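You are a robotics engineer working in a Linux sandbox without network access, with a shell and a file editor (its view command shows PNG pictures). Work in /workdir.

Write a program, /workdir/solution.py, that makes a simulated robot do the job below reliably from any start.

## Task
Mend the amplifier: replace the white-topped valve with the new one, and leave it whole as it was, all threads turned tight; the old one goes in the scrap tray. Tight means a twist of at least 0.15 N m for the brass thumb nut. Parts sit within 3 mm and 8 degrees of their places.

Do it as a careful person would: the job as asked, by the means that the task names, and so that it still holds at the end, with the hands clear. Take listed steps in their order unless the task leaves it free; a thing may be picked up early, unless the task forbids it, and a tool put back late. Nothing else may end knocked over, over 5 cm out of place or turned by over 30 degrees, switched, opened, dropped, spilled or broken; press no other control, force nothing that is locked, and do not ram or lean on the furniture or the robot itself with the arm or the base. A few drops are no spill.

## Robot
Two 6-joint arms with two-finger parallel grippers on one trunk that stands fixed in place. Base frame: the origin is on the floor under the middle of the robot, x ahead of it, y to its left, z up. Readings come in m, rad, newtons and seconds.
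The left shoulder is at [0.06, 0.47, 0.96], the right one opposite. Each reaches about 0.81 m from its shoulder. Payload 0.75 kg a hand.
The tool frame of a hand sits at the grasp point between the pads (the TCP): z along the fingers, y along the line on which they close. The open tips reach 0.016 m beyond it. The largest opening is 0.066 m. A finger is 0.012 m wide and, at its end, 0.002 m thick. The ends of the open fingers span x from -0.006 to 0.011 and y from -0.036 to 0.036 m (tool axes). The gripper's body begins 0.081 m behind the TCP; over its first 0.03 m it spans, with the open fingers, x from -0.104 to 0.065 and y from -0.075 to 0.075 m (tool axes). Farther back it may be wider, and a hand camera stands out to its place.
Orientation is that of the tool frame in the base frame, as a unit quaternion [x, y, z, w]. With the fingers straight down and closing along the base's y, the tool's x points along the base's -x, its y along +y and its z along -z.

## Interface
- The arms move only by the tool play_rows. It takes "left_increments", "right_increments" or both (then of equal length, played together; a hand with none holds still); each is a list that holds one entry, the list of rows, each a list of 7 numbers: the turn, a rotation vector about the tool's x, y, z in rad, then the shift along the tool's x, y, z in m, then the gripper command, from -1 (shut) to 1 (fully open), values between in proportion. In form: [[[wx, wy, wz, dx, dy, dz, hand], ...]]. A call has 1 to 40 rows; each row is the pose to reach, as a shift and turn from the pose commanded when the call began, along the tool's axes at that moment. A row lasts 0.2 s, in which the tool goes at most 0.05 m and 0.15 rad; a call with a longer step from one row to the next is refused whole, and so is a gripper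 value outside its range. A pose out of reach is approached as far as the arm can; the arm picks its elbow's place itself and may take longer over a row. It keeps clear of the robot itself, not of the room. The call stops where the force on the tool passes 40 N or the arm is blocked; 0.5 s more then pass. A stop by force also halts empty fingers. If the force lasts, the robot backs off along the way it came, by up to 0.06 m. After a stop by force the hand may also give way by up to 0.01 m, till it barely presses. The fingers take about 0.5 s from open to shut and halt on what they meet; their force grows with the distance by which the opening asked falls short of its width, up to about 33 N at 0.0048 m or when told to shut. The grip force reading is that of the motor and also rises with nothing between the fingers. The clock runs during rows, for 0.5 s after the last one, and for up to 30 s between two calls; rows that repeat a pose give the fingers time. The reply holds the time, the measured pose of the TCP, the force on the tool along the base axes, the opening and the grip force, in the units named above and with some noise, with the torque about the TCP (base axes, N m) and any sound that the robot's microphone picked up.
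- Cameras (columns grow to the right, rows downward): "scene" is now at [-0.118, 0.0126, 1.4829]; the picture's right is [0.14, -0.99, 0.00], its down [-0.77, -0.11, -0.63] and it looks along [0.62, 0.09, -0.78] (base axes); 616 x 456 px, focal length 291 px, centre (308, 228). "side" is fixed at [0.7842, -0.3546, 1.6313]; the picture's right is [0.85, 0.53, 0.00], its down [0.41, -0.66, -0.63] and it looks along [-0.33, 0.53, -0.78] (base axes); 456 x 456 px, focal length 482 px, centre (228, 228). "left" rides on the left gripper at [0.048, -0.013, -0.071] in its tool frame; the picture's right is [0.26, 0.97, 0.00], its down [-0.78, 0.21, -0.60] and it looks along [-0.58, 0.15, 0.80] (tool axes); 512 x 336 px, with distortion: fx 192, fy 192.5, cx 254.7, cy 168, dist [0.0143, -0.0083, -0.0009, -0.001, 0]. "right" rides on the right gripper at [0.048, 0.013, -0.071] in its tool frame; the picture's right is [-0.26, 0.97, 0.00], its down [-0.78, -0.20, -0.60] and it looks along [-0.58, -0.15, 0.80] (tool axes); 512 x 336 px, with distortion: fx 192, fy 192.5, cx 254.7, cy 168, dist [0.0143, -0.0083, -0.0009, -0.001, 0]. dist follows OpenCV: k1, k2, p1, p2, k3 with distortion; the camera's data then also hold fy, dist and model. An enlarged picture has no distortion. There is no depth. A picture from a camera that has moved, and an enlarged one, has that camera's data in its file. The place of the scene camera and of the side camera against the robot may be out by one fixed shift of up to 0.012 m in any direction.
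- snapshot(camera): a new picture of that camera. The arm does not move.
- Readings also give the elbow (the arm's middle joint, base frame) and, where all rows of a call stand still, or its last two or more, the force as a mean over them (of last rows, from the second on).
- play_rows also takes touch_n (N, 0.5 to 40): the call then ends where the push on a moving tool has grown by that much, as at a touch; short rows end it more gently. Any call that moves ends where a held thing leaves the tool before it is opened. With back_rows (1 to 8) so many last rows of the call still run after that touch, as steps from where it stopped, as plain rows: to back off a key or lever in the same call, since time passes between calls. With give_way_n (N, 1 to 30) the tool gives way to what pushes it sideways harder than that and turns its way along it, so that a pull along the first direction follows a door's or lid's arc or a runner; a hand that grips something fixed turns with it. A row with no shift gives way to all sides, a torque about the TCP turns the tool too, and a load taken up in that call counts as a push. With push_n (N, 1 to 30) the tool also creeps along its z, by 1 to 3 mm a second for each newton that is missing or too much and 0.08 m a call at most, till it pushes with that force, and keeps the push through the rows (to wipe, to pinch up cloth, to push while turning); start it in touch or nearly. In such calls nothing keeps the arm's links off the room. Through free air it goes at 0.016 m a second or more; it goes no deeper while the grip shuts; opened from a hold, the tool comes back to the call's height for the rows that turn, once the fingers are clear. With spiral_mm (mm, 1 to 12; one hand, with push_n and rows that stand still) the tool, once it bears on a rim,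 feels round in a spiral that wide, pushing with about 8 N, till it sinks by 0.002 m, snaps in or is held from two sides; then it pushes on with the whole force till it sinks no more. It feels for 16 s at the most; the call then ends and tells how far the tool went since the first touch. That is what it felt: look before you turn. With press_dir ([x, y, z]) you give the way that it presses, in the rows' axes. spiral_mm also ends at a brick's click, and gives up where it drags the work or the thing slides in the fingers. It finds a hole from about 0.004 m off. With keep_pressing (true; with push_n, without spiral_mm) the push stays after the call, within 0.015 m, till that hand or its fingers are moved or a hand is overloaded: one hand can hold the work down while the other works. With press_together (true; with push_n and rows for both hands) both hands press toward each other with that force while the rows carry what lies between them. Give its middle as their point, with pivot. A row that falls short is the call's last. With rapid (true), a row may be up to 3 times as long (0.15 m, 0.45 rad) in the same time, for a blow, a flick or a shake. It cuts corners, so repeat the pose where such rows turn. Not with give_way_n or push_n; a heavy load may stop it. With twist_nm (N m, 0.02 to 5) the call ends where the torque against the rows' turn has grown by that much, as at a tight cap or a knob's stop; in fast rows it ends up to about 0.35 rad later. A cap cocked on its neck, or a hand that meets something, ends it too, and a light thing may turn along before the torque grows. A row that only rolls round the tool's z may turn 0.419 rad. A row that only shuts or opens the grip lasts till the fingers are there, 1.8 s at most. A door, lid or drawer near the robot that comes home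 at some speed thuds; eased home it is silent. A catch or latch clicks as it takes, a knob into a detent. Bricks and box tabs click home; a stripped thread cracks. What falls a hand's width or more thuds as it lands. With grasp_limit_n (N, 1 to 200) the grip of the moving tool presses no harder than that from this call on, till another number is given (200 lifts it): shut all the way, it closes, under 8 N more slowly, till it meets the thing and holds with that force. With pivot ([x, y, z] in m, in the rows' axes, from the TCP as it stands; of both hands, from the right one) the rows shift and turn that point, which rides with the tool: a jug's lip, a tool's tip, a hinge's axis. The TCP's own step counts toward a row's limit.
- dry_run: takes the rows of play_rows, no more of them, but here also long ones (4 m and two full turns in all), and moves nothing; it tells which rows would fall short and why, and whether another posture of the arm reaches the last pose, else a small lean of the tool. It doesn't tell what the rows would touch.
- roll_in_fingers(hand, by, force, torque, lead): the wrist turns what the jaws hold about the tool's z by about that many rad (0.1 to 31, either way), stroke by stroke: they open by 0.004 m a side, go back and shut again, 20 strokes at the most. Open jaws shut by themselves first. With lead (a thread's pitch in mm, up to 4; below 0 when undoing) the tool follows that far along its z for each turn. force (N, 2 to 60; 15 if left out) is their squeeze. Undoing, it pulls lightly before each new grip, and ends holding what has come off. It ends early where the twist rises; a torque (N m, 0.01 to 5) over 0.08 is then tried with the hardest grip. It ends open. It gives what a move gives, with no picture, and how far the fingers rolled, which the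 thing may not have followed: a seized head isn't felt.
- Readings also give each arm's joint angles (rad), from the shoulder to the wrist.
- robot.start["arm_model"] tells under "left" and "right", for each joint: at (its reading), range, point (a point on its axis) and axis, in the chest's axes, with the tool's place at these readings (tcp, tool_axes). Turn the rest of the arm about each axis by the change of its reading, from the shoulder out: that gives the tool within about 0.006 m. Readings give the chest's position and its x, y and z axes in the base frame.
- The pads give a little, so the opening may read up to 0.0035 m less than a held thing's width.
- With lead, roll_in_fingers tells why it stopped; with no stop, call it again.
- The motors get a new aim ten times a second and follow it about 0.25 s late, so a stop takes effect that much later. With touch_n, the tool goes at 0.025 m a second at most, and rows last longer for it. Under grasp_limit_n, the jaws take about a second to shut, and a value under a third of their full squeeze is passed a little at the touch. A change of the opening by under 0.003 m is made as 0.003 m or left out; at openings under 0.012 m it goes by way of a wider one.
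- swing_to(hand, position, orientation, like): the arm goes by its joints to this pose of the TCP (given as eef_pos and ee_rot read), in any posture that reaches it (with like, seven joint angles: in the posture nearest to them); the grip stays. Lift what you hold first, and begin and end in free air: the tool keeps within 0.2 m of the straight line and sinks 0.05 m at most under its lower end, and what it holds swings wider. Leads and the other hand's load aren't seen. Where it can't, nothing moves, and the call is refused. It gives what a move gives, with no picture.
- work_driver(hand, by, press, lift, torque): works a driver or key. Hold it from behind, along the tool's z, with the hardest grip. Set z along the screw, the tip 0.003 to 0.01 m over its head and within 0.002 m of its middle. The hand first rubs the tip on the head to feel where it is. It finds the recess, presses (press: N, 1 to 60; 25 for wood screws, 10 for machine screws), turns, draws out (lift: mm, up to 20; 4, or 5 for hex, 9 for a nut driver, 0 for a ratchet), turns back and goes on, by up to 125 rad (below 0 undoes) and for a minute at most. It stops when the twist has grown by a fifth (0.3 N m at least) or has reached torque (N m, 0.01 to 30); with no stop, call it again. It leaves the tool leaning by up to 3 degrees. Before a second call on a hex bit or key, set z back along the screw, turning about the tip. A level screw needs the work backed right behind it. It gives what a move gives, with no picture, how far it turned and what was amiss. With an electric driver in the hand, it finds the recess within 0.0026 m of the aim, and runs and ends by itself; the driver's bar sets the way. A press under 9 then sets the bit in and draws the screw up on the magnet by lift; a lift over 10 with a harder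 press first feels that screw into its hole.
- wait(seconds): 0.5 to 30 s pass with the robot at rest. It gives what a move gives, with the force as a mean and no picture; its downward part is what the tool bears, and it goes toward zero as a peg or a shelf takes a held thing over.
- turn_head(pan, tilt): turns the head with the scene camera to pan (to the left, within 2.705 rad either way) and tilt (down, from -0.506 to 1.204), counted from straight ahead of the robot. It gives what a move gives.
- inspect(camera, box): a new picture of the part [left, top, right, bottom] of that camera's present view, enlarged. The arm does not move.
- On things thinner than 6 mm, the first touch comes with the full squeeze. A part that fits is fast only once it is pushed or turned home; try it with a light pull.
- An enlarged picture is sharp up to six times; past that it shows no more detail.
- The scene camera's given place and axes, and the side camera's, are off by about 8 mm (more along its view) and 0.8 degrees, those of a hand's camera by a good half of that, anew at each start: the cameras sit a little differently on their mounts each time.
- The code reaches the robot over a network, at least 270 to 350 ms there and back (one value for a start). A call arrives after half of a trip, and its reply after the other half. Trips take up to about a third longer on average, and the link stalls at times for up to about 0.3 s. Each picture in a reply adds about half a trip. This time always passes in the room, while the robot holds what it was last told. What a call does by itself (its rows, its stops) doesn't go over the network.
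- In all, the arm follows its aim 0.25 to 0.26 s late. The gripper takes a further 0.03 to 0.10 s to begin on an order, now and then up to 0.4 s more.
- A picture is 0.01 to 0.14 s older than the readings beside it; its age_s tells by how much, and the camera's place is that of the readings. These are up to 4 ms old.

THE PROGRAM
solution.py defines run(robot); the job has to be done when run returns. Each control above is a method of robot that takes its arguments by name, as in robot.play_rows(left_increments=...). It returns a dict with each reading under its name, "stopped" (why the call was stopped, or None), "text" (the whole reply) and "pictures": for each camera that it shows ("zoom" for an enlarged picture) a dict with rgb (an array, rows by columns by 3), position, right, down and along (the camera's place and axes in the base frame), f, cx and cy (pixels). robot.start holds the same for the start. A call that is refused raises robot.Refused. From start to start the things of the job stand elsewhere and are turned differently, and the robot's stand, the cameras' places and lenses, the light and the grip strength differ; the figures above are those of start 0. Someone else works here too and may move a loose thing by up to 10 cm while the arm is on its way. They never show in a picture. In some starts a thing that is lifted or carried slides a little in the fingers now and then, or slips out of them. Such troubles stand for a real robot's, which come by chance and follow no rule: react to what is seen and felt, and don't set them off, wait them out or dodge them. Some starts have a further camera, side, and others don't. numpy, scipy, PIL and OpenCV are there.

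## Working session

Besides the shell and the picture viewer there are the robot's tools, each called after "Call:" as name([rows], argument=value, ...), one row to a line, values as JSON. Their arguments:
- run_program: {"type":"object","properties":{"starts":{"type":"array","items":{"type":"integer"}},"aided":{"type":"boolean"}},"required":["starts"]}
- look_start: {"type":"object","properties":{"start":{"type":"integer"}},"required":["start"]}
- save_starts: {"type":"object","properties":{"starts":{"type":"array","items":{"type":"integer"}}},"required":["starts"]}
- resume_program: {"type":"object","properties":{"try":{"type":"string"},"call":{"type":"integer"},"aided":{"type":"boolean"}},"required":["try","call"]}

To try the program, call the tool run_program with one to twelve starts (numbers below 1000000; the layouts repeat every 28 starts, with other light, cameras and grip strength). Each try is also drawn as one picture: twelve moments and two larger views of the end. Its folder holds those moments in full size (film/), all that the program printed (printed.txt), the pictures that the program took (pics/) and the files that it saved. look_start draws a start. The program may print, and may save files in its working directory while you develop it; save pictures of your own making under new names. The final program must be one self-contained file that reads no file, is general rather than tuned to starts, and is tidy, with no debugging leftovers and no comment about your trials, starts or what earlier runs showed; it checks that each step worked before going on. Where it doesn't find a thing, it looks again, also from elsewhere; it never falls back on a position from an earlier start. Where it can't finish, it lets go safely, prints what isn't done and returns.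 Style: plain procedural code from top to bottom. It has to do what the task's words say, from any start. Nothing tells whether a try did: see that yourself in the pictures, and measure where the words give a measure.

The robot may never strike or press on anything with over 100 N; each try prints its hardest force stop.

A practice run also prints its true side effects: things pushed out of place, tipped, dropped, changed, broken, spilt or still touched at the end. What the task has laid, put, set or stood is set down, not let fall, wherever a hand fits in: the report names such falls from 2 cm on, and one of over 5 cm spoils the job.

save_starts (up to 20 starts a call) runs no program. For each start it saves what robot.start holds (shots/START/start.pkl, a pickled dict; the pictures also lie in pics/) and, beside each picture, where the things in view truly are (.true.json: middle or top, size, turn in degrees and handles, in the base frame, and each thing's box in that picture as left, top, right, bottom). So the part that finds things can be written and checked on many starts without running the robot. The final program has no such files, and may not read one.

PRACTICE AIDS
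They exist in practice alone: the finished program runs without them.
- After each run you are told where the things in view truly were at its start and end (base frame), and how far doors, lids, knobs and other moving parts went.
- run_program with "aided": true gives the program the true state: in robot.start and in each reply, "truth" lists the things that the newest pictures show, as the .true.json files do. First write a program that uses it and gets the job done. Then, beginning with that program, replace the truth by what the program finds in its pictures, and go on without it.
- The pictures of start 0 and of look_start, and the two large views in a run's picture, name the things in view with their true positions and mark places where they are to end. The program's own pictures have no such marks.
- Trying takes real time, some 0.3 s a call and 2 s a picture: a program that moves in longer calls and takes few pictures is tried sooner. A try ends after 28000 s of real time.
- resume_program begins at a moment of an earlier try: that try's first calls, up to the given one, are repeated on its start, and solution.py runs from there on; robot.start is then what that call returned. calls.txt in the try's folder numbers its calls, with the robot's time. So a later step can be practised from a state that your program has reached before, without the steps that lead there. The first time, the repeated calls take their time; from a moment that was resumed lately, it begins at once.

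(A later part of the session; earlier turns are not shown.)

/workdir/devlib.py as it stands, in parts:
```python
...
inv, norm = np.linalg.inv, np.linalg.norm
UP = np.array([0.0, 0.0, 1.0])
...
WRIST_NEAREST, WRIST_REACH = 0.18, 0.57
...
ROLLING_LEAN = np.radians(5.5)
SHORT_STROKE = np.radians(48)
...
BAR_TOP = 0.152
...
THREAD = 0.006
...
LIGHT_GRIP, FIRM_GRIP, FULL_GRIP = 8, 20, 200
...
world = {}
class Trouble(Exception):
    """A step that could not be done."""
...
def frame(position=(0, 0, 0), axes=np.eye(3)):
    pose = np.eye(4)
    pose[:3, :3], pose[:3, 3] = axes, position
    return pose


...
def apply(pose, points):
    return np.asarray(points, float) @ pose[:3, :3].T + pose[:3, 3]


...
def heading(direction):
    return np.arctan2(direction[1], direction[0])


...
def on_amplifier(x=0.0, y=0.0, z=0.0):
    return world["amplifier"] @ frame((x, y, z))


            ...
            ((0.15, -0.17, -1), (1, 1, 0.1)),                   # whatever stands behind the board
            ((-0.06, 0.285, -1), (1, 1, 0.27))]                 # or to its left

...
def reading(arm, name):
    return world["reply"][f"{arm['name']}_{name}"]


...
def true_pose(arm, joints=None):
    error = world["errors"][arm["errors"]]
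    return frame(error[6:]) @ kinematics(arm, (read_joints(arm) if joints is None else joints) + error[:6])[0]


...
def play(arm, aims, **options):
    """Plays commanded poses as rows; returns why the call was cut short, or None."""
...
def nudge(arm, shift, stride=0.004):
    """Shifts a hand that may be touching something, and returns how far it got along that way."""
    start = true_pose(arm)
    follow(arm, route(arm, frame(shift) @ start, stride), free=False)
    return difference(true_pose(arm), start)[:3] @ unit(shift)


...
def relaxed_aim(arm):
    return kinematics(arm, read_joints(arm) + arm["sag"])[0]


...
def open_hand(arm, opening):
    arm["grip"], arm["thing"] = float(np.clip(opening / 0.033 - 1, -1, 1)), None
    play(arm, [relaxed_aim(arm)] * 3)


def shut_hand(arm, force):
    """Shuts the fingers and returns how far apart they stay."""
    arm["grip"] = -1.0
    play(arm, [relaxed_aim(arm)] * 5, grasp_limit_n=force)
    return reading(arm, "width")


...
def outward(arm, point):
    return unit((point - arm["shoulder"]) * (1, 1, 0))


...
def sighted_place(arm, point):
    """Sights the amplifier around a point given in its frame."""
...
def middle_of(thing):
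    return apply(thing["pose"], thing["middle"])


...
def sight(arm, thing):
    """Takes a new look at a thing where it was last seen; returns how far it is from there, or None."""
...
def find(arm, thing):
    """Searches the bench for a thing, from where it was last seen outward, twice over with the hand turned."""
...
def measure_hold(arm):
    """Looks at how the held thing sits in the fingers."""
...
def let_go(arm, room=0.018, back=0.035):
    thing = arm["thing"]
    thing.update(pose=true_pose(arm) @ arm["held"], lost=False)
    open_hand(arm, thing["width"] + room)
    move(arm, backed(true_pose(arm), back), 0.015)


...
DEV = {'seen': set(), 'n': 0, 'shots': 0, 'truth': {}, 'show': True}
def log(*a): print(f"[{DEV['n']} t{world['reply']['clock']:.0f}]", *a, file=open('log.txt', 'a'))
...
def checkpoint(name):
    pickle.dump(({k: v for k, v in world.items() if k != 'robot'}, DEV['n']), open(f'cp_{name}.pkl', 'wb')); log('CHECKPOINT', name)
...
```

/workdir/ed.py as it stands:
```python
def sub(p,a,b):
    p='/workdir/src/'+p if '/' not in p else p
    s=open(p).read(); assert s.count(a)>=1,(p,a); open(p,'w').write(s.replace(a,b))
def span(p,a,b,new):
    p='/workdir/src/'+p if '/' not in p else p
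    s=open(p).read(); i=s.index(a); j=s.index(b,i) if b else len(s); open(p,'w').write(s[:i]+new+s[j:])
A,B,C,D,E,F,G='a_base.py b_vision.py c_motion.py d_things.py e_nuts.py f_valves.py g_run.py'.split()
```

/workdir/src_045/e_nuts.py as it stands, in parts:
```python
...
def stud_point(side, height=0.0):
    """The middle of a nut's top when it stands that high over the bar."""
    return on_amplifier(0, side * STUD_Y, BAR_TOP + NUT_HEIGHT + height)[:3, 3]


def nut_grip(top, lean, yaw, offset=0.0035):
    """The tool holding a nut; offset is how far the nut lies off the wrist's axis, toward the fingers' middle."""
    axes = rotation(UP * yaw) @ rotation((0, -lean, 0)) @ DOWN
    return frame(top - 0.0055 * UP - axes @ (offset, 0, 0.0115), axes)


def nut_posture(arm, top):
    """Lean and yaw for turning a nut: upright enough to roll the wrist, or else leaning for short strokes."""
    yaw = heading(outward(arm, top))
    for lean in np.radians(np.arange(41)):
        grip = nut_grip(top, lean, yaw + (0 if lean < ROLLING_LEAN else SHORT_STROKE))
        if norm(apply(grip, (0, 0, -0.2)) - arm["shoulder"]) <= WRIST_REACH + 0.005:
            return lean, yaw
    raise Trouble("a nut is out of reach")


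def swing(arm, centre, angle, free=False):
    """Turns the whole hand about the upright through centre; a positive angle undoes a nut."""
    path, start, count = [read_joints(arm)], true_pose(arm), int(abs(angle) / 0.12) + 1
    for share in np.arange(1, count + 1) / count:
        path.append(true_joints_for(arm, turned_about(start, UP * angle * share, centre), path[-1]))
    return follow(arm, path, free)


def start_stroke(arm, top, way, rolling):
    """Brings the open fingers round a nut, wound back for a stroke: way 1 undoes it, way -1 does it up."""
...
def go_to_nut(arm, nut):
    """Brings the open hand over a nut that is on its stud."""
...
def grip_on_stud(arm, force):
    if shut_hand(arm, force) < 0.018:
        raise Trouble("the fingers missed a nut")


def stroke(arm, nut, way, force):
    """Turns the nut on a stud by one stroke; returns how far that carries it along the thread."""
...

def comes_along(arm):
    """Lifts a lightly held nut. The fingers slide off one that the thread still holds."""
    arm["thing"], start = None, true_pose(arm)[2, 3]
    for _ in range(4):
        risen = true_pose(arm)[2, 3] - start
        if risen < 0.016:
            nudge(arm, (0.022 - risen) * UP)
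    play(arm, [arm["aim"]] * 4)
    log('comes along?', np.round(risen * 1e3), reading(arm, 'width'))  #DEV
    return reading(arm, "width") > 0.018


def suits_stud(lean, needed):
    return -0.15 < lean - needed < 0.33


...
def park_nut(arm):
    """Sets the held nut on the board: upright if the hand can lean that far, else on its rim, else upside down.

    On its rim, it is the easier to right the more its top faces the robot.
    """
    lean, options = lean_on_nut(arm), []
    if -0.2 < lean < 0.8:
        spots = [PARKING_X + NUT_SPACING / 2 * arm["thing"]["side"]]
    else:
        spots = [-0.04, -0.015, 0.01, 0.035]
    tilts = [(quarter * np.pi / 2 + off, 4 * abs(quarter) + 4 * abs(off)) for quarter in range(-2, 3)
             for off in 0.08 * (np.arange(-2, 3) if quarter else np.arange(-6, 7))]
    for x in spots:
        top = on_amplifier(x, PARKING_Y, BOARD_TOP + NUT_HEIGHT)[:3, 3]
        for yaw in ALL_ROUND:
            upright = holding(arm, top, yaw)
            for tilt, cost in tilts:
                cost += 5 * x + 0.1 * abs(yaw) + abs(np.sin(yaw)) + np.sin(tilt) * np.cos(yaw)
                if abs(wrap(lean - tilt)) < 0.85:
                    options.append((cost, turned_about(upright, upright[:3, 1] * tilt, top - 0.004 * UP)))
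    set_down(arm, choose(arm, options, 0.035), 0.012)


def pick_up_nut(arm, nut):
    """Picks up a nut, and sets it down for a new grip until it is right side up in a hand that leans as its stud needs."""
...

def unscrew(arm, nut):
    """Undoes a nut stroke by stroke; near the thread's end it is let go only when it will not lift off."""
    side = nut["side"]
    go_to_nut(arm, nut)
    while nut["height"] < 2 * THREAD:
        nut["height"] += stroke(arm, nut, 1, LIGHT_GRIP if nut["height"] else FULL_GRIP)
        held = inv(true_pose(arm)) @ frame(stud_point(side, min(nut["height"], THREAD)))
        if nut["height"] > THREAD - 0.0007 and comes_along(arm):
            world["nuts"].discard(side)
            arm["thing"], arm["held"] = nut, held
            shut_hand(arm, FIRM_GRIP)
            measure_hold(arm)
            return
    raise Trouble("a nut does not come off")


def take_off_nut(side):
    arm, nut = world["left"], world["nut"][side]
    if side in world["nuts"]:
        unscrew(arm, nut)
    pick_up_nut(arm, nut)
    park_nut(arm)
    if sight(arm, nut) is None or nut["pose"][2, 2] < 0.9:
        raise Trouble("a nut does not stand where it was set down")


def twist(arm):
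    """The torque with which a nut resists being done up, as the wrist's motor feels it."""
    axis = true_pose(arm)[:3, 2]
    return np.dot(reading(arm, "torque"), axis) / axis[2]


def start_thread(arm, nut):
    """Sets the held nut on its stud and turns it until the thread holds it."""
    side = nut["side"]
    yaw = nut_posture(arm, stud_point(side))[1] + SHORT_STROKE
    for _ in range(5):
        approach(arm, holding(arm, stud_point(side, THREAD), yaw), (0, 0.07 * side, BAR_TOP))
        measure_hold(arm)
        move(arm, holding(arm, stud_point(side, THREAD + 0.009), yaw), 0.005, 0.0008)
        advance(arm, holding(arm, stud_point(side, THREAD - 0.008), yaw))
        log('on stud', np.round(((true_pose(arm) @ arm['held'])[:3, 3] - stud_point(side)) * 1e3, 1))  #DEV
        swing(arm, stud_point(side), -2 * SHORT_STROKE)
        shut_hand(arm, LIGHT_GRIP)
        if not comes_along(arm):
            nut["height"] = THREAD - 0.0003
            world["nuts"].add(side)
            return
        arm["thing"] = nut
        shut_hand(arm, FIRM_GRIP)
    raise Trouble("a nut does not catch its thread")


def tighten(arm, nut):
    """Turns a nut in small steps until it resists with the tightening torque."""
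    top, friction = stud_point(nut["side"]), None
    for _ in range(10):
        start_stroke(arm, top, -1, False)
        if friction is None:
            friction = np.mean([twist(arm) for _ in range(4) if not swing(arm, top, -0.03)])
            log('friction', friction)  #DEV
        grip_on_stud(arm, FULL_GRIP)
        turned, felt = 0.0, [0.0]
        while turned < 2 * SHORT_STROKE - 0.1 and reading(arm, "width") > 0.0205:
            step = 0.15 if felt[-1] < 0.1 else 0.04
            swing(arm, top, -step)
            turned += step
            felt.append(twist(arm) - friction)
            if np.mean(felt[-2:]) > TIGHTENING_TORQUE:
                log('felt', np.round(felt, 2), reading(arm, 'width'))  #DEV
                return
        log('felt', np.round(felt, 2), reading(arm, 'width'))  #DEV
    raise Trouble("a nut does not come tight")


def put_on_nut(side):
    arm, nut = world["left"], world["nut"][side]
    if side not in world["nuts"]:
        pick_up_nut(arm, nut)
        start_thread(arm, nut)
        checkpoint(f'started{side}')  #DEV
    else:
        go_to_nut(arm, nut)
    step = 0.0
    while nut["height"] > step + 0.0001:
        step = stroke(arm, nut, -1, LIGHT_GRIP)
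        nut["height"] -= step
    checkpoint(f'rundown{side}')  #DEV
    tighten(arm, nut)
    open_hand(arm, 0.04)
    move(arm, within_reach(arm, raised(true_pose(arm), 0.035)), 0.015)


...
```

```bash
cd /workdir; for r in runs/04[135]_start*; do echo $r $(grep -c "out of reach" $r/log.txt) $(grep "comes along" $r/log.txt | awk '{print $5}' | tr '\n' ' '); done
cat > p2.py <<'E'
from ed import *
sub(A, "((-0.06, 0.285, -1), (1, 1, 0.27))", "((-0.06, 0.288, -1), (1, 1, 0.27))")
sub(D, '''    thing.update(pose=true_pose(arm) @ arm["held"], lost=False)
    open_hand(arm, thing["width"] + room)''', '''    play(arm, [relaxed_aim(arm)] * 2)
    thing.update(pose=true_pose(arm) @ arm["held"], lost=False)
    open_hand(arm, thing["width"] + room)''')
span(E, "def nut_posture(", "def swing(", '''def nut_posture(arm, top):
    """Lean and yaw for turning a nut: upright enough to roll the wrist, or else leaning for short strokes."""
    yaw = heading(outward(arm, top))
    for lean in np.radians(np.arange(43)):
        stroke_end, allowance = (0, 0.005) if lean < ROLLING_LEAN else (SHORT_STROKE, -0.002)
        if norm(apply(nut_grip(top, lean, yaw + stroke_end), (0, 0, -0.2)) - arm["shoulder"]) <= WRIST_REACH + allowance:
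            return lean, yaw
    raise Trouble("a nut is out of reach")


''')
span(E, "def comes_along(", "def suits_stud(", '''def comes_along(arm, nut):
    """Lifts the nut that is gripped on its stud, and takes a firm hold of it if it follows.

    The lightly shut fingers slide off a nut that the thread still holds.
    """
    side, start = nut["side"], true_pose(arm)
    top = stud_point(side, min(nut["height"], THREAD))
    world["nuts"].add(side)
    arm["thing"], risen = None, 0.0
    for extra in (0, 0, 0.005, 0.01, 0.015):
        if risen < 0.017:
            risen += nudge(arm, (0.022 + extra - risen) * UP)
    play(arm, [arm["aim"]] * 4)
    log('comes along?', np.round(risen * 1e3), reading(arm, 'width'))  #DEV
    if risen < 0.017 or reading(arm, "width") < 0.018:
        return False
    world["nuts"].discard(side)
    arm["thing"], arm["held"] = nut, inv(start) @ frame(top)
    shut_hand(arm, FIRM_GRIP)
    measure_hold(arm)
    return True


def sits_on_stud(arm, nut):
    """Finds a nut that was lost, and tells whether it has stayed on its stud."""
    if nut["lost"]:
        find(arm, nut)
    if arm["thing"] is nut or nut["pose"][2, 3] < on_amplifier(z=BAR_TOP)[2, 3]:
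        return False
    sighted_place(arm, (0, 0.06 * nut["side"], BAR_TOP))
    if sight(arm, nut) is None or nut["pose"][2, 2] < 0.9 or norm((middle_of(nut) - stud_point(nut["side"]))[:2]) > 0.005:
        return False
    nut["height"] = THREAD
    return True


''')
span(E, "def unscrew(", "def twist(", '''def unscrew(arm, nut):
    """Undoes a nut stroke by stroke; near the thread's end it is let go only when it will not lift off."""
    go_to_nut(arm, nut)
    while nut["height"] < 2 * THREAD:
        nut["height"] += stroke(arm, nut, 1, LIGHT_GRIP if nut["height"] else FULL_GRIP)
        if nut["height"] > THREAD - 0.0007 and comes_along(arm, nut):
            return
    raise Trouble("a nut does not come off")


def take_off_nut(side):
    arm, nut = world["left"], world["nut"][side]
    if side in world["nuts"] or sits_on_stud(arm, nut):
        unscrew(arm, nut)
    pick_up_nut(arm, nut)
    park_nut(arm)
    if sight(arm, nut) is None or nut["pose"][2, 2] < 0.9:
        raise Trouble("a nut does not stand where it was set down")


''')
sub(E, '''        shut_hand(arm, LIGHT_GRIP)
        if not comes_along(arm):
            nut["height"] = THREAD - 0.0003
            world["nuts"].add(side)
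            return
        arm["thing"] = nut
        shut_hand(arm, FIRM_GRIP)
''', '''        shut_hand(arm, LIGHT_GRIP)
        nut["height"] = THREAD - 0.0003
        if not comes_along(arm, nut):
            return
''')
span(E, "    top, friction = stud_point(", "        grip_on_stud(arm, FULL_GRIP)", '''    top = stud_point(nut["side"])
    start_stroke(arm, top, -1, False)
    friction = np.mean([twist(arm) for _ in range(4) if not swing(arm, top, -0.03)] or [0.0])
    log('friction', friction)  #DEV
    for _ in range(10):
        start_stroke(arm, top, -1, False)
''')
span(E, '''    if side not in world["nuts"]:
        pick_up_nut(arm, nut)''', "    step = 0.0", '''    if side in world["nuts"]:
        go_to_nut(arm, nut)
    elif sits_on_stud(arm, nut):
        go_to_nut(arm, nut)
        nut["height"] -= stroke(arm, nut, -1, LIGHT_GRIP)
        comes_along(arm, nut)
    if side not in world["nuts"]:
        pick_up_nut(arm, nut)
        start_thread(arm, nut)
        checkpoint(f'started{side}')  #DEV
''')
sub(E, "cost += 5 * x + 0.1 * abs(yaw)", "cost += 5 * x + 0.2 * abs(yaw)")
E
python3 p2.py; python3 build.py dev; sed -n '/^def start_thread/,/^def bar_grip/p' src/e_nuts.py
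```

```text
runs/041_start32 0 22.0 20.0 16.0 17.0 16.0 22.0 19.0 22.0 23.0
runs/041_start39 0 22.0 22.0 26.0 23.0
runs/041_start44 0 21.0 22.0 17.0 22.0 18.0 22.0 21.0 21.0 23.0
runs/041_start46 0 24.0 21.0 18.0 20.0 19.0 17.0 19.0
runs/041_start50 0 23.0 22.0 21.0 22.0
runs/041_start54 0 22.0 22.0 18.0 19.0 25.0 22.0 25.0
runs/043_start39 0 23.0 22.0 22.0 23.0 26.0 24.0
runs/043_start46 0 22.0 21.0 24.0 19.0 17.0 18.0 20.0 16.0 17.0 22.0
runs/045_start31 0 22.0 21.0 22.0 19.0 20.0 24.0
runs/045_start36 0 19.0 20.0 11.0
runs/045_start38 0 25.0 21.0 20.0 19.0 16.0 18.0 19.0 21.0 21.0 23.0
runs/045_start49 0 24.0 22.0 23.0 22.0 16.0 22.0 20.0 23.0 26.0
runs/045_start50 2 22.0 21.0 24.0 20.0 23.0 22.0 23.0
runs/045_start53 0 24.0 20.0 18.0 16.0 19.0 22.0 20.0 23.0 23.0
def start_thread(arm, nut):
    """Sets the held nut on its stud and turns it until the thread holds it."""
    side = nut["side"]
    yaw = nut_posture(arm, stud_point(side))[1] + SHORT_STROKE
    for _ in range(5):
        approach(arm, holding(arm, stud_point(side, THREAD), yaw), (0, 0.07 * side, BAR_TOP))
        measure_hold(arm)
        move(arm, holding(arm, stud_point(side, THREAD + 0.009), yaw), 0.005, 0.0008)
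        advance(arm, holding(arm, stud_point(side, THREAD - 0.008), yaw))
        log('on stud', np.round(((true_pose(arm) @ arm['held'])[:3, 3] - stud_point(side)) * 1e3, 1))  #DEV
        swing(arm, stud_point(side), -2 * SHORT_STROKE)
        shut_hand(arm, LIGHT_GRIP)
        nut["height"] = THREAD - 0.0003
        if not comes_along(arm, nut):
            return
    raise Trouble("a nut does not catch its thread")


def tighten(arm, nut):
    """Turns a nut in small steps until it resists with the tightening torque."""
    top = stud_point(nut["side"])
    start_stroke(arm, top, -1, False)
    friction = np.mean([twist(arm) for _ in range(4) if not swing(arm, top, -0.03)] or [0.0])
    log('friction', friction)  #DEV
    for _ in range(10):
        start_stroke(arm, top, -1, False)
        grip_on_stud(arm, FULL_GRIP)
        turned, felt = 0.0, [0.0]
        while turned < 2 * SHORT_STROKE - 0.1 and reading(arm, "width") > 0.0205:
            step = 0.15 if felt[-1] < 0.1 else 0.04
            swing(arm, top, -step)
            turned += step
            felt.append(twist(arm) - friction)
            if np.mean(felt[-2:]) > TIGHTENING_TORQUE:
                log('felt', np.round(felt, 2), reading(arm, 'width'))  #DEV
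                return
        log('felt', np.round(felt, 2), reading(arm, 'width'))  #DEV
    raise Trouble("a nut does not come tight")


def put_on_nut(side):
    arm, nut = world["left"], world["nut"][side]
    if side in world["nuts"]:
        go_to_nut(arm, nut)
    elif sits_on_stud(arm, nut):
        go_to_nut(arm, nut)
        nut["height"] -= stroke(arm, nut, -1, LIGHT_GRIP)
        comes_along(arm, nut)
    if side not in world["nuts"]:
        pick_up_nut(arm, nut)
        start_thread(arm, nut)
        checkpoint(f'started{side}')  #DEV
    step = 0.0
    while nut["height"] > step + 0.0001:
        step = stroke(arm, nut, -1, LIGHT_GRIP)
        nut["height"] -= step
    checkpoint(f'rundown{side}')  #DEV
    tighten(arm, nut)
    open_hand(arm, 0.04)
    move(arm, within_reach(arm, raised(true_pose(arm), 0.035)), 0.015)


# ---------------------------------------------------------------- the retainer bar

def bar_grip(depth=DEEP_BAR_GRIP, lean=0.0, station=0.0):
```

```bash
cd /workdir; for r in runs/04[35]_start*; do echo $r; grep "felt\|friction" $r/log.txt | sed 's/  */ /g' | cut -c1-200; done; grep "out of reach" runs/045_start50/log.txt | cut -c1-250
```

```text
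runs/043_start39
[488 t1116] friction 0.03488764418492755
[500 t1133] felt [ 0. 0.06 0.07 0.04 0.05 0.06 0.01 0.08 0.03 0.03 0.07 -0. ] 0.0239
[521 t1165] felt [0. 0.01 0.05 0.04 0.03 0.05 0.01 0.13 0.17 0.17 0.2 0.24 0.28 0.27 0.28 0.28 0.33] 0.0236
[599 t1315] friction 0.03016175445201761
[611 t1333] felt [ 0. 0.01 0.01 0.08 -0.01 0.05 0. 0.1 0.07 0.03 0.07 0.11] 0.0239
[628 t1359] felt [0. 0.04 0.09 0.04 0.06 0.06 0.02 0.14 0.19 0.19 0.23 0.27 0.3 0.36] 0.0236
runs/043_start46
[709 t1425] friction 0.007049914440743681
[721 t1444] felt [ 0. -0.04 -0.13 -0.08 -0.08 -0.08 -0.13 -0.02 -0.11 -0.1 -0.09 0.04] 0.0222
[736 t1469] felt [ 0. -0.05 -0.02 -0.07 -0.07 -0.1 -0.11 -0.13 -0.03 -0.03 -0.02 -0.02] 0.0222
[751 t1494] felt [ 0. -0.09 -0.03 -0.08 -0.07 -0.1 -0.1 -0. -0.15 -0.13 -0.03 0.11] 0.0222
[778 t1533] felt [ 0. 0.07 0.29 0.2 0.22 0.23 0.2 0.23 0.18 0.28 0.24 0.25 0.15 0.26 0.18 0.19 0.09 0.05 -0.04 -0.26 0.15 0.21 0.24 0.31] 0.023
[801 t1567] felt [ 0. 0.15 0.12 0.08 -0.04 0.31 0.19 0.3 0.18 0.21 0.18 0.28 0.11 0.2 0.21 0.19 0.17 -0.05 -0.08 -0.05] 0.0
[811 t1584] felt [ 0. 0.13 0.13 0.09 -0.01 0.41 0.31] 0.0222
[890 t1739] friction 0.04563130240512781
[902 t1757] felt [ 0. 0.02 0.05 0.02 -0.01 0.04 0.01 -0.03 0.05 0.01 -0.01 0.03] 0.0238
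[923 t1789] felt [0. 0.03 0.04 0.02 0.02 0.01 0.04 0.14 0.13 0.16 0.18 0.17 0.18 0.18 0.24 0.3 0.3 0.32] 0.023
runs/045_start31
[443 t842] friction 0.02437479096496967
[445 t845] felt [ 0. -0.03] 0.0
[462 t871] felt [0. 0.02 0.08 0.07 0.05 0.05 0.02 0.08 0.05 0.01 0. 0.05] 0.0222
[479 t898] felt [0. 0.1 0.04 0.02 0.05 0.09 0.2 0.2 0.24 0.22 0.28 0.32 0.39] 0.0222
[566 t1068] friction 0.037651003058547905
[578 t1087] felt [ 0. -0.04 0.01 0.02 -0.05 -0.07 -0.03 -0.01 -0.01 -0.03 0.02 -0.04] 0.0237
[594 t1113] felt [0. 0.02 0.02 0.04 0.01 0.02 0.03 0.15 0.16 0.26 0.22 0.29 0.33] 0.0233
runs/045_start36
runs/045_start38
[639 t1330] friction 0.02279348854106609
[651 t1349] felt [ 0. -0.08 -0.05 -0.02 -0.07 0.02 -0.06 -0.04 -0. -0.02 0.05 0.02] 0.0218
[666 t1374] felt [ 0. -0.03 -0.07 -0.06 -0.04 -0.05 -0.05 -0.01 -0.05 0.02 0.02 0.04] 0.0233
[682 t1401] felt [ 0. -0.07 -0.09 0.02 -0.01 -0.09 -0.1 -0.05 -0.04 -0.06 -0.01 -0.05] 0.0226
[703 t1432] felt [ 0. -0.02 0.14 0.09 0.22 0.2 0.22 0.29 0.27 0.24 0.25 0.28 0.25 0.29 0.29 0.26 0.32 0.33] 0.0233
[780 t1582] friction 0.01354717211337703
[792 t1600] felt [0. 0.04 0.02 0.06 0.06 0.02 0.03 0.04 0. 0.01 0.06 0.05] 0.0237
[812 t1631] felt [0. 0.03 0.03 0.04 0.05 0.13 0.09 0.19 0.25 0.25 0.26 0.22 0.26 0.28 0.3 0.3 ] 0.0222
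runs/045_start49
[661 t1301] friction 0.03601063418218315
[685 t1340] friction 0.022786773892468123
[701 t1364] friction 0.015083437546816923
[713 t1382] felt [ 0. 0.04 0. -0.04 -0.04 -0.05 0. 0.01 0. -0.03 -0.01 0.06] 0.022
[728 t1406] felt [ 0. -0.11 -0. 0.04 -0.01 0.02 -0.03 -0.07 -0.04 -0.05 -0.06 0.14] 0.022
[740 t1425] felt [0. 0.22 0.25 0.24 0.25 0.28 0.25 0.3 0.32] 0.0224
[819 t1577] friction 0.03510838742507081
[831 t1595] felt [0. 0.03 0.04 0.03 0.03 0.03 0.07 0.01 0.03 0.05 0.03 0.04] 0.0239
[849 t1622] felt [0. 0.02 0.01 0.01 0. 0.08 0.15 0.22 0.23 0.21 0.29 0.23 0.28 0.29 0.32] 0.0224
runs/045_start50
[461 t908] friction 0.03371381818899513
[473 t927] felt [ 0. 0.07 0.04 -0. 0.04 -0. 0.03 0.02 0.04 0.02 0.05 0.04] 0.0236
[489 t952] felt [ 0. 0.01 0.02 -0. 0.02 0.05 0.18 0.2 0.21 0.26 0.26 0.32 0.3 ] 0.0223
[565 t1103] friction 0.02251136671116824
[577 t1122] felt [ 0. 0.04 0.03 -0.03 0.05 0.04 -0.03 0.02 0.07 0.06 0.03 0.04] 0.0232
[592 t1146] felt [ 0. 0.02 0.04 -0. 0.09 0.05 0.15 0.23 0.27 0.23 0.33 0.28] 0.0223
runs/045_start53
[655 t1294] friction 0.03242730763228374
[667 t1311] felt [ 0. -0.06 0. -0.01 -0. -0.01 -0.04 -0.05 0.04 0.01 -0.02 -0.05] 0.0222
[684 t1338] felt [ 0. -0.07 -0.03 -0.07 -0.12 -0.04 0. -0.07 -0.01 0. -0.06 -0.07] 0.0222
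[700 t1364] felt [ 0. -0.03 -0.06 -0.08 -0.12 -0.09 -0.03 -0.07 -0.04 0.09 0.23 0.24 0.22] 0.0222
[707 t1376] felt [0. 0.46 0.33] 0.0226
[787 t1527] friction 0.030610176770050533
[799 t1545] felt [0. 0.02 0.02 0.03 0.03 0.01 0.04 0. 0.01 0.02 0.04 0.03] 0.0236
[817 t1572] felt [ 0. 0.04 0.05 0.07 -0. 0.11 0.07 0.23 0.22 0.2 0.25 0.3 0.27 0.3 0.33] 0.0222
[260 t545] SAID right out of reach :: right hand out of reach, approached as far as the arm can: row 1 (row 1: the arm would meet the robot's body; short by 0.003 m and 0.0 rad)
[261 t547] SAID right out of reach :: right hand out of reach, approached as far as the arm can: row 1 (row 1: the arm would meet the robot's body; short by 0.005 m and 0.0 rad)
```

```bash
cd /workdir && ls && wc -l src/*.py && python3 build.py dev && ls runs | tail -8
```

```text
amp_ba.pkl
ampviews.pkl
ana.py
ba.py
ba2.py
build.py
dev.py
devlib.py
e1.py
e10.py
e11.py
e12.py
e13.py
e14.py
e15.py
e16.py
e2.py
e3.py
e4.py
e5.py
e6.py
e7.py
e8.py
e9.py
ed.py
eng.py
exp.py
kv.py
lay.pkl
lg.sh
lib0.py
lib1.py
mont.py
mounts.pkl
p1.py
p2.py
pics
plot.py
runs
shots
show.py
solution.py
src
src_037
src_041
src_045
src_old
start0
t1.py
t10.py
t11.py
t12.py
t13.py
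t14.py
t15.py
t16.py
t17.py
t18.py
t19.py
t2.py
t20.py
t21.py
t22.py
t23.py
t24.py
t25.py
t26.py
t27.py
t28.py
t29.py
t3.py
t30.py
t31.py
t32.py
t4.py
t5.py
t6.py
t7.py
t8.py
t9.py
v
valve_ba.pkl
  268 src/a_base.py
  193 src/b_vision.py
  491 src/c_motion.py
  235 src/d_things.py
  366 src/e_nuts.py
  245 src/f_valves.py
   96 src/g_run.py
 1894 total
045_start31
045_start36
045_start38
045_start49
045_start50
045_start53
046_start31
047_start49
```

Call:
run_program(starts=[64,56,57,33,37,40])

```text
start 64: the program ran to its end; ended at 1616 s after 818 calls; force stops 0; side effects: none; picture: runs/048_start64/film.png
truly, at the start (base frame, m): retainer bar middle [0.43, 0.09, 0.928], turned -90.0 degrees; valve middle [0.43, 0.122, 0.882], turned -90.0 degrees; valve middle [0.534, -0.243, 0.795], turned 114.0 degrees; brass thumb nut middle [0.43, 0.175, 0.939], turned -90.0 degrees; brass thumb nut middle [0.43, 0.005, 0.939], turned -90.0 degrees; white-topped valve middle [0.43, 0.058, 0.882], turned -90.0 degrees; scrap top [0.4, -0.12, 0.796], turned -90.0 degrees; scrap tray middle [0.4, -0.12, 0.807], turned -90.0 degrees; amplifier chassis middle [0.464, 0.09, 0.865], turned -90.0 degrees; service work board middle [0.46, 0.08, 0.793], turned -90.0 degrees
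truly, at the end (base frame, m): retainer bar middle [0.43, 0.091, 0.928], turned -90.0 degrees; valve middle [0.43, 0.123, 0.882], turned -90.0 degrees; valve middle [0.429, 0.059, 0.882], turned 14.0 degrees; brass thumb nut middle [0.43, 0.176, 0.939], turned -159.0 degrees; brass thumb nut middle [0.429, 0.006, 0.939], turned -92.0 degrees; white-topped valve middle [0.404, -0.118, 0.811], turned -2.0 degrees; scrap top [0.4, -0.119, 0.796], turned -90.0 degrees; scrap tray middle [0.4, -0.119, 0.807], turned -90.0 degrees; job sheet middle [0.45, -0.415, 0.781], its own corners [[0.366, -0.382, 0.78], [0.391, -0.484, 0.781], [0.534, -0.448, 0.78], [0.509, -0.346, 0.78]], 100% lying open; amplifier chassis middle [0.463, 0.09, 0.865], turned -90.0 degrees; amplifier leaflet middle [0.451, 0.586, 0.913], turned -87.0 degrees; service work board middle [0.46, 0.08, 0.793], turned -90.0 degrees
truly, parts that move: case carrying handle turns from 0 (shut) to 90 (open) degrees: 0 at the start, 0 to 0 on the way, 0 at the end; guitar blend knob turns from 0 (shut) to 300 (open) degrees: 300 at the start, 300 to 300 on the way, 300 at the end; guitar tone knob turns from 0 (shut) to 300 (open) degrees: 300 at the start, 300 to 300 on the way, 300 at the end
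The amplifier is mended.

start 56: the program ran to its end; ended at 1200 s after 644 calls; force stops 0; side effects: none; picture: runs/048_start56/film.png
truly, at the start (base frame, m): retainer bar middle [0.43, 0.14, 0.928], turned -90.0 degrees; valve middle [0.43, 0.172, 0.882], turned -90.0 degrees; valve middle [0.563, -0.112, 0.806], turned -53.0 degrees; brass thumb nut middle [0.43, 0.225, 0.939], turned -90.0 degrees; brass thumb nut middle [0.43, 0.055, 0.939], turned -90.0 degrees; white-topped valve middle [0.43, 0.108, 0.882], turned -90.0 degrees; scrap top [0.4, -0.07, 0.796], turned -90.0 degrees; amplifier chassis middle [0.464, 0.14, 0.865], turned -90.0 degrees; scrap tray middle [0.4, -0.07, 0.807], turned -90.0 degrees; service work board middle [0.46, 0.13, 0.793], turned -90.0 degrees
truly, at the end (base frame, m): retainer bar middle [0.43, 0.14, 0.928], turned -90.0 degrees; valve middle [0.43, 0.172, 0.882], turned -90.0 degrees; valve middle [0.43, 0.108, 0.882], turned 135.0 degrees; brass thumb nut middle [0.43, 0.225, 0.939], turned -153.0 degrees; brass thumb nut middle [0.429, 0.055, 0.939], turned -170.0 degrees; white-topped valve middle [0.397, -0.066, 0.811], turned 0.0 degrees; scrap top [0.4, -0.069, 0.796], turned -90.0 degrees; job sheet middle [0.45, -0.365, 0.781], its own corners [[0.366, -0.332, 0.78], [0.391, -0.434, 0.781], [0.534, -0.398, 0.78], [0.509, -0.296, 0.78]], 100% lying open; amplifier chassis middle [0.464, 0.14, 0.865], turned -90.0 degrees; service work board middle [0.46, 0.13, 0.793], turned -90.0 degrees; scrap tray middle [0.4, -0.069, 0.807], turned -90.0 degrees; amplifier leaflet middle [0.461, 0.646, 0.913], turned -94.0 degrees; mixing cup middle [0.62, -0.4, 0.808], turned -90.0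 degrees
truly, parts that move: case carrying handle turns from 0 (shut) to 90 (open) degrees: 0 at the start, 0 to 0 on the way, 0 at the end; guitar blend knob turns from 0 (shut) to 300 (open) degrees: 300 at the start, 300 to 300 on the way, 300 at the end; guitar tone knob turns from 0 (shut) to 300 (open) degrees: 300 at the start, 300 to 300 on the way, 300 at the end
fit the new valve: a pose is beyond the right arm's joints
The amplifier is mended.

start 57: the program ran to its end; ended at 1588 s after 846 calls; force stops 0; side effects: none; picture: runs/048_start57/film.png
truly, at the start (base frame, m): retainer bar middle [0.38, 0.09, 0.928], turned -90.0 degrees; valve middle [0.38, 0.122, 0.882], turned -90.0 degrees; valve middle [0.461, -0.186, 0.806], turned 123.0 degrees; brass thumb nut middle [0.38, 0.175, 0.939], turned -90.0 degrees; brass thumb nut middle [0.38, 0.005, 0.939], turned -90.0 degrees; white-topped valve middle [0.38, 0.058, 0.882], turned -90.0 degrees; scrap top [0.362, -0.126, 0.796], turned -117.0 degrees; amplifier chassis middle [0.414, 0.09, 0.865], turned -90.0 degrees; scrap tray middle [0.362, -0.126, 0.807], turned -117.0 degrees; service work board middle [0.41, 0.08, 0.793], turned -90.0 degrees; cavity cover middle [0.703, 0.14, 0.932], turned -90.0 degrees
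truly, at the end (base frame, m): retainer bar middle [0.379, 0.089, 0.928], turned -90.0 degrees; valve middle [0.38, 0.122, 0.882], turned -90.0 degrees; valve middle [0.38, 0.058, 0.882], turned 166.0 degrees; brass thumb nut middle [0.38, 0.175, 0.939], turned -164.0 degrees; brass thumb nut middle [0.38, 0.005, 0.939], turned -86.0 degrees; white-topped valve middle [0.366, -0.124, 0.811], turned -28.0 degrees; scrap top [0.362, -0.126, 0.796], turned -117.0 degrees; job sheet middle [0.4, -0.415, 0.781], its own corners [[0.315, -0.382, 0.78], [0.341, -0.484, 0.781], [0.484, -0.448, 0.78], [0.459, -0.346, 0.78]], 100% lying open; scrap tray middle [0.362, -0.126, 0.807], turned -117.0 degrees; amplifier chassis middle [0.414, 0.09, 0.865], turned -90.0 degrees; service work board middle [0.41, 0.08, 0.793], turned -90.0 degrees; amplifier leaflet middle [0.415, 0.612, 0.913], turned -89.0 degrees; lithium cell middle [0.6, -0.34, 0.819], turned 30.0 degrees; lithium cell middle [0.6, -0.28, 0.819], turned -10.0 degrees; mixing cup middle [0.57, -0.45, 0.808], turned -90.0 degrees; truss rod wrench middle [0.601, 0.429, 0.8], turned -8.0 degrees
truly, parts that move: guitar blend knob turns from 0 (shut) to 300 (open) degrees: 300 at the start, 300 to 300 on the way, 300 at the end; guitar tone knob turns from 0 (shut) to 300 (open) degrees: 300 at the start, 300 to 300 on the way, 300 at the end; case carrying handle turns from 0 (shut) to 90 (open) degrees: 0 at the start, 0 to 0 on the way, 0 at the end
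The amplifier is mended.

start 33: the program ran to its end; ended at 921 s after 462 calls; force stops 4, the hardest at 40 N; side effects: none; picture: runs/048_start33/film.png
truly, at the start (base frame, m): retainer bar middle [0.33, 0.09, 0.928], turned -90.0 degrees; valve middle [0.33, 0.122, 0.882], turned -90.0 degrees; valve middle [0.519, -0.128, 0.795], turned 169.0 degrees; brass thumb nut middle [0.33, 0.175, 0.939], turned -90.0 degrees; brass thumb nut middle [0.33, 0.005, 0.939], turned -90.0 degrees; white-topped valve middle [0.33, 0.058, 0.882], turned -90.0 degrees; scrap top [0.3, -0.12, 0.796], turned -90.0 degrees; scrap tray middle [0.3, -0.12, 0.807], turned -90.0 degrees; amplifier chassis middle [0.364, 0.09, 0.865], turned -90.0 degrees; service work board middle [0.36, 0.08, 0.793], turned -90.0 degrees; lithium cell middle [0.55, -0.28, 0.819], turned -10.0 degrees; yellow guitar plug middle [0.559, -0.175, 0.787], turned -121.0 degrees; cavity cover middle [0.653, 0.14, 0.932], turned -90.0 degrees; job sheet middle [0.35, -0.415, 0.781], its own corners [[0.266, -0.382, 0.78], [0.291, -0.484, 0.781], [0.434, -0.448, 0.78], [0.409, -0.346, 0.78]], 100% lying open
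truly, at the end (base frame, m): retainer bar middle [0.292, 0.293, 0.804], turned 84.0 degrees; valve middle [0.328, 0.152, 0.882], turned -101.0 degrees; valve middle [0.316, 0.09, 0.882], turned 2.0 degrees; brass thumb nut middle [0.427, 0.285, 0.799], turned -158.0 degrees; brass thumb nut middle [0.316, 0.285, 0.799], turned -113.0 degrees; white-topped valve middle [0.304, -0.118, 0.811], turned -1.0 degrees; scrap top [0.3, -0.12, 0.796], turned -90.0 degrees; amplifier chassis middle [0.355, 0.114, 0.865], turned -101.0 degrees; job sheet middle [0.35, -0.415, 0.781], its own corners [[0.266, -0.382, 0.78], [0.291, -0.484, 0.781], [0.434, -0.448, 0.78], [0.409, -0.346, 0.78]], 100% lying open; scrap tray middle [0.3, -0.12, 0.807], turned -90.0 degrees; lithium cell middle [0.55, -0.28, 0.819], turned -10.0 degrees; lithium cell middle [0.55, -0.34, 0.819], turned 30.0 degrees; mixing cup middle [0.52, -0.45, 0.808], turned -90.0 degrees; service work board middle [0.36, 0.08, 0.793], turned -90.0 degrees; amplifier leaflet middle [0.348, 0.63, 0.913], turned -83.0 degrees; truss rod wrench middle [0.551, 0.429, 0.8], turned -8.0 degrees
truly, parts that move: guitar blend knob turns from 0 (shut) to 300 (open) degrees: 300 at the start, 300 to 300 on the way, 300 at the end; test button slides from 0 (shut) to 2 (open) mm: -0 at the start, -0 to -0 on the way, -0 at the end; case carrying handle turns from 0 (shut) to 90 (open) degrees: 0 at the start, 0 to 0 on the way, 0 at the end
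take off the bar: the left arm was stopped: stopped in row 3 (left hand): the force on the tool passed its limit at 40 N (the readings are from after the stop); the commanded pose is now the measured one
scrap the old valve: the amplifier was not where it had been
put on the bar: a pose is beyond the left arm's joints
put on the bar: a pose is beyond the left arm's joints
put on the bar: a pose is beyond the left arm's joints
put on the bar: a pose is beyond the left arm's joints
put on the bar: a pose is beyond the left arm's joints
Not done: put on the bar, put on the right nut, put on the left nut, check the whole

start 37: the program ran to its end; ended at 1824 s after 944 calls; force stops 0; side effects: none; picture: runs/048_start37/film.png
truly, at the start (base frame, m): retainer bar middle [0.43, 0.09, 0.928], turned -90.0 degrees; valve middle [0.43, 0.122, 0.882], turned -90.0 degrees; valve middle [0.605, -0.098, 0.795], turned 37.0 degrees; brass thumb nut middle [0.43, 0.175, 0.939], turned -90.0 degrees; brass thumb nut middle [0.43, 0.005, 0.939], turned -90.0 degrees; white-topped valve middle [0.43, 0.058, 0.882], turned -90.0 degrees; scrap top [0.461, -0.183, 0.796], turned -42.0 degrees; scrap tray middle [0.461, -0.183, 0.807], turned -42.0 degrees; amplifier chassis middle [0.464, 0.09, 0.865], turned -90.0 degrees; service work board middle [0.46, 0.08, 0.793], turned -90.0 degrees
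truly, at the end (base frame, m): retainer bar middle [0.428, 0.092, 0.928], turned -90.0 degrees; valve middle [0.429, 0.123, 0.882], turned -91.0 degrees; valve middle [0.428, 0.059, 0.882], turned -50.0 degrees; brass thumb nut middle [0.429, 0.176, 0.939], turned -161.0 degrees; brass thumb nut middle [0.427, 0.006, 0.939], turned -140.0 degrees; white-topped valve middle [0.466, -0.18, 0.812], turned -130.0 degrees; scrap top [0.461, -0.182, 0.796], turned -41.0 degrees; scrap tray middle [0.461, -0.182, 0.807], turned -41.0 degrees; job sheet middle [0.45, -0.415, 0.781], its own corners [[0.365, -0.382, 0.78], [0.391, -0.484, 0.781], [0.534, -0.448, 0.78], [0.509, -0.346, 0.78]], 100% lying open; amplifier chassis middle [0.462, 0.091, 0.865], turned -91.0 degrees; amplifier leaflet middle [0.485, 0.58, 0.913], turned -90.0 degrees; service work board middle [0.46, 0.08, 0.793], turned -90.0 degrees
truly, parts that move: case carrying handle turns from 0 (shut) to 90 (open) degrees: 0 at the start, 0 to 0 on the way, 0 at the end; guitar blend knob turns from 0 (shut) to 300 (open) degrees: 300 at the start, 300 to 300 on the way, 300 at the end; guitar tone knob turns from 0 (shut) to 300 (open) degrees: 300 at the start, 300 to 300 on the way, 300 at the end
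fit the new valve: the left hand does not see the valve that it is to take
put on the right nut: the nut slipped out of the fingers
The amplifier is mended.

start 40: the program ran to its end; ended at 1647 s after 856 calls; force stops 0; side effects: none; picture: runs/048_start40/film.png
truly, at the start (base frame, m): retainer bar middle [0.43, 0.09, 0.928], turned -90.0 degrees; valve middle [0.43, 0.122, 0.882], turned -90.0 degrees; valve middle [0.556, -0.226, 0.795], turned -98.0 degrees; brass thumb nut middle [0.43, 0.175, 0.939], turned -90.0 degrees; brass thumb nut middle [0.43, 0.005, 0.939], turned -90.0 degrees; white-topped valve middle [0.43, 0.058, 0.882], turned -90.0 degrees; scrap top [0.437, -0.173, 0.796], turned 38.0 degrees; amplifier chassis middle [0.464, 0.09, 0.865], turned -90.0 degrees; service work board middle [0.46, 0.08, 0.793], turned -90.0 degrees; scrap tray middle [0.437, -0.173, 0.807], turned 38.0 degrees
truly, at the end (base frame, m): retainer bar middle [0.429, 0.091, 0.928], turned -90.0 degrees; valve middle [0.43, 0.122, 0.882], turned -90.0 degrees; valve middle [0.43, 0.058, 0.882], turned -46.0 degrees; brass thumb nut middle [0.43, 0.175, 0.939], turned -159.0 degrees; brass thumb nut middle [0.43, 0.005, 0.939], turned -152.0 degrees; white-topped valve middle [0.445, -0.172, 0.812], turned -53.0 degrees; scrap top [0.437, -0.173, 0.796], turned 38.0 degrees; scrap tray middle [0.437, -0.173, 0.807], turned 38.0 degrees; job sheet middle [0.45, -0.415, 0.781], its own corners [[0.365, -0.382, 0.78], [0.391, -0.484, 0.781], [0.534, -0.448, 0.78], [0.509, -0.346, 0.78]], 100% lying open; amplifier chassis middle [0.464, 0.09, 0.865], turned -90.0 degrees; amplifier leaflet middle [0.449, 0.608, 0.913], turned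 -95.0 degrees; service work board middle [0.46, 0.08, 0.793], turned -90.0 degrees
truly, parts that move: case carrying handle turns from 0 (shut) to 90 (open) degrees: 0 at the start, 0 to 0 on the way, 0 at the end; guitar blend knob turns from 0 (shut) to 300 (open) degrees: 300 at the start, 300 to 300 on the way, 300 at the end; guitar tone knob turns from 0 (shut) to 300 (open) degrees: 300 at the start, 300 to 300 on the way, 300 at the end; test button slides from 0 (shut) to 2 (open) mm: -0 at the start, -0 to -0 on the way, -0 at the end
The amplifier is mended.
```

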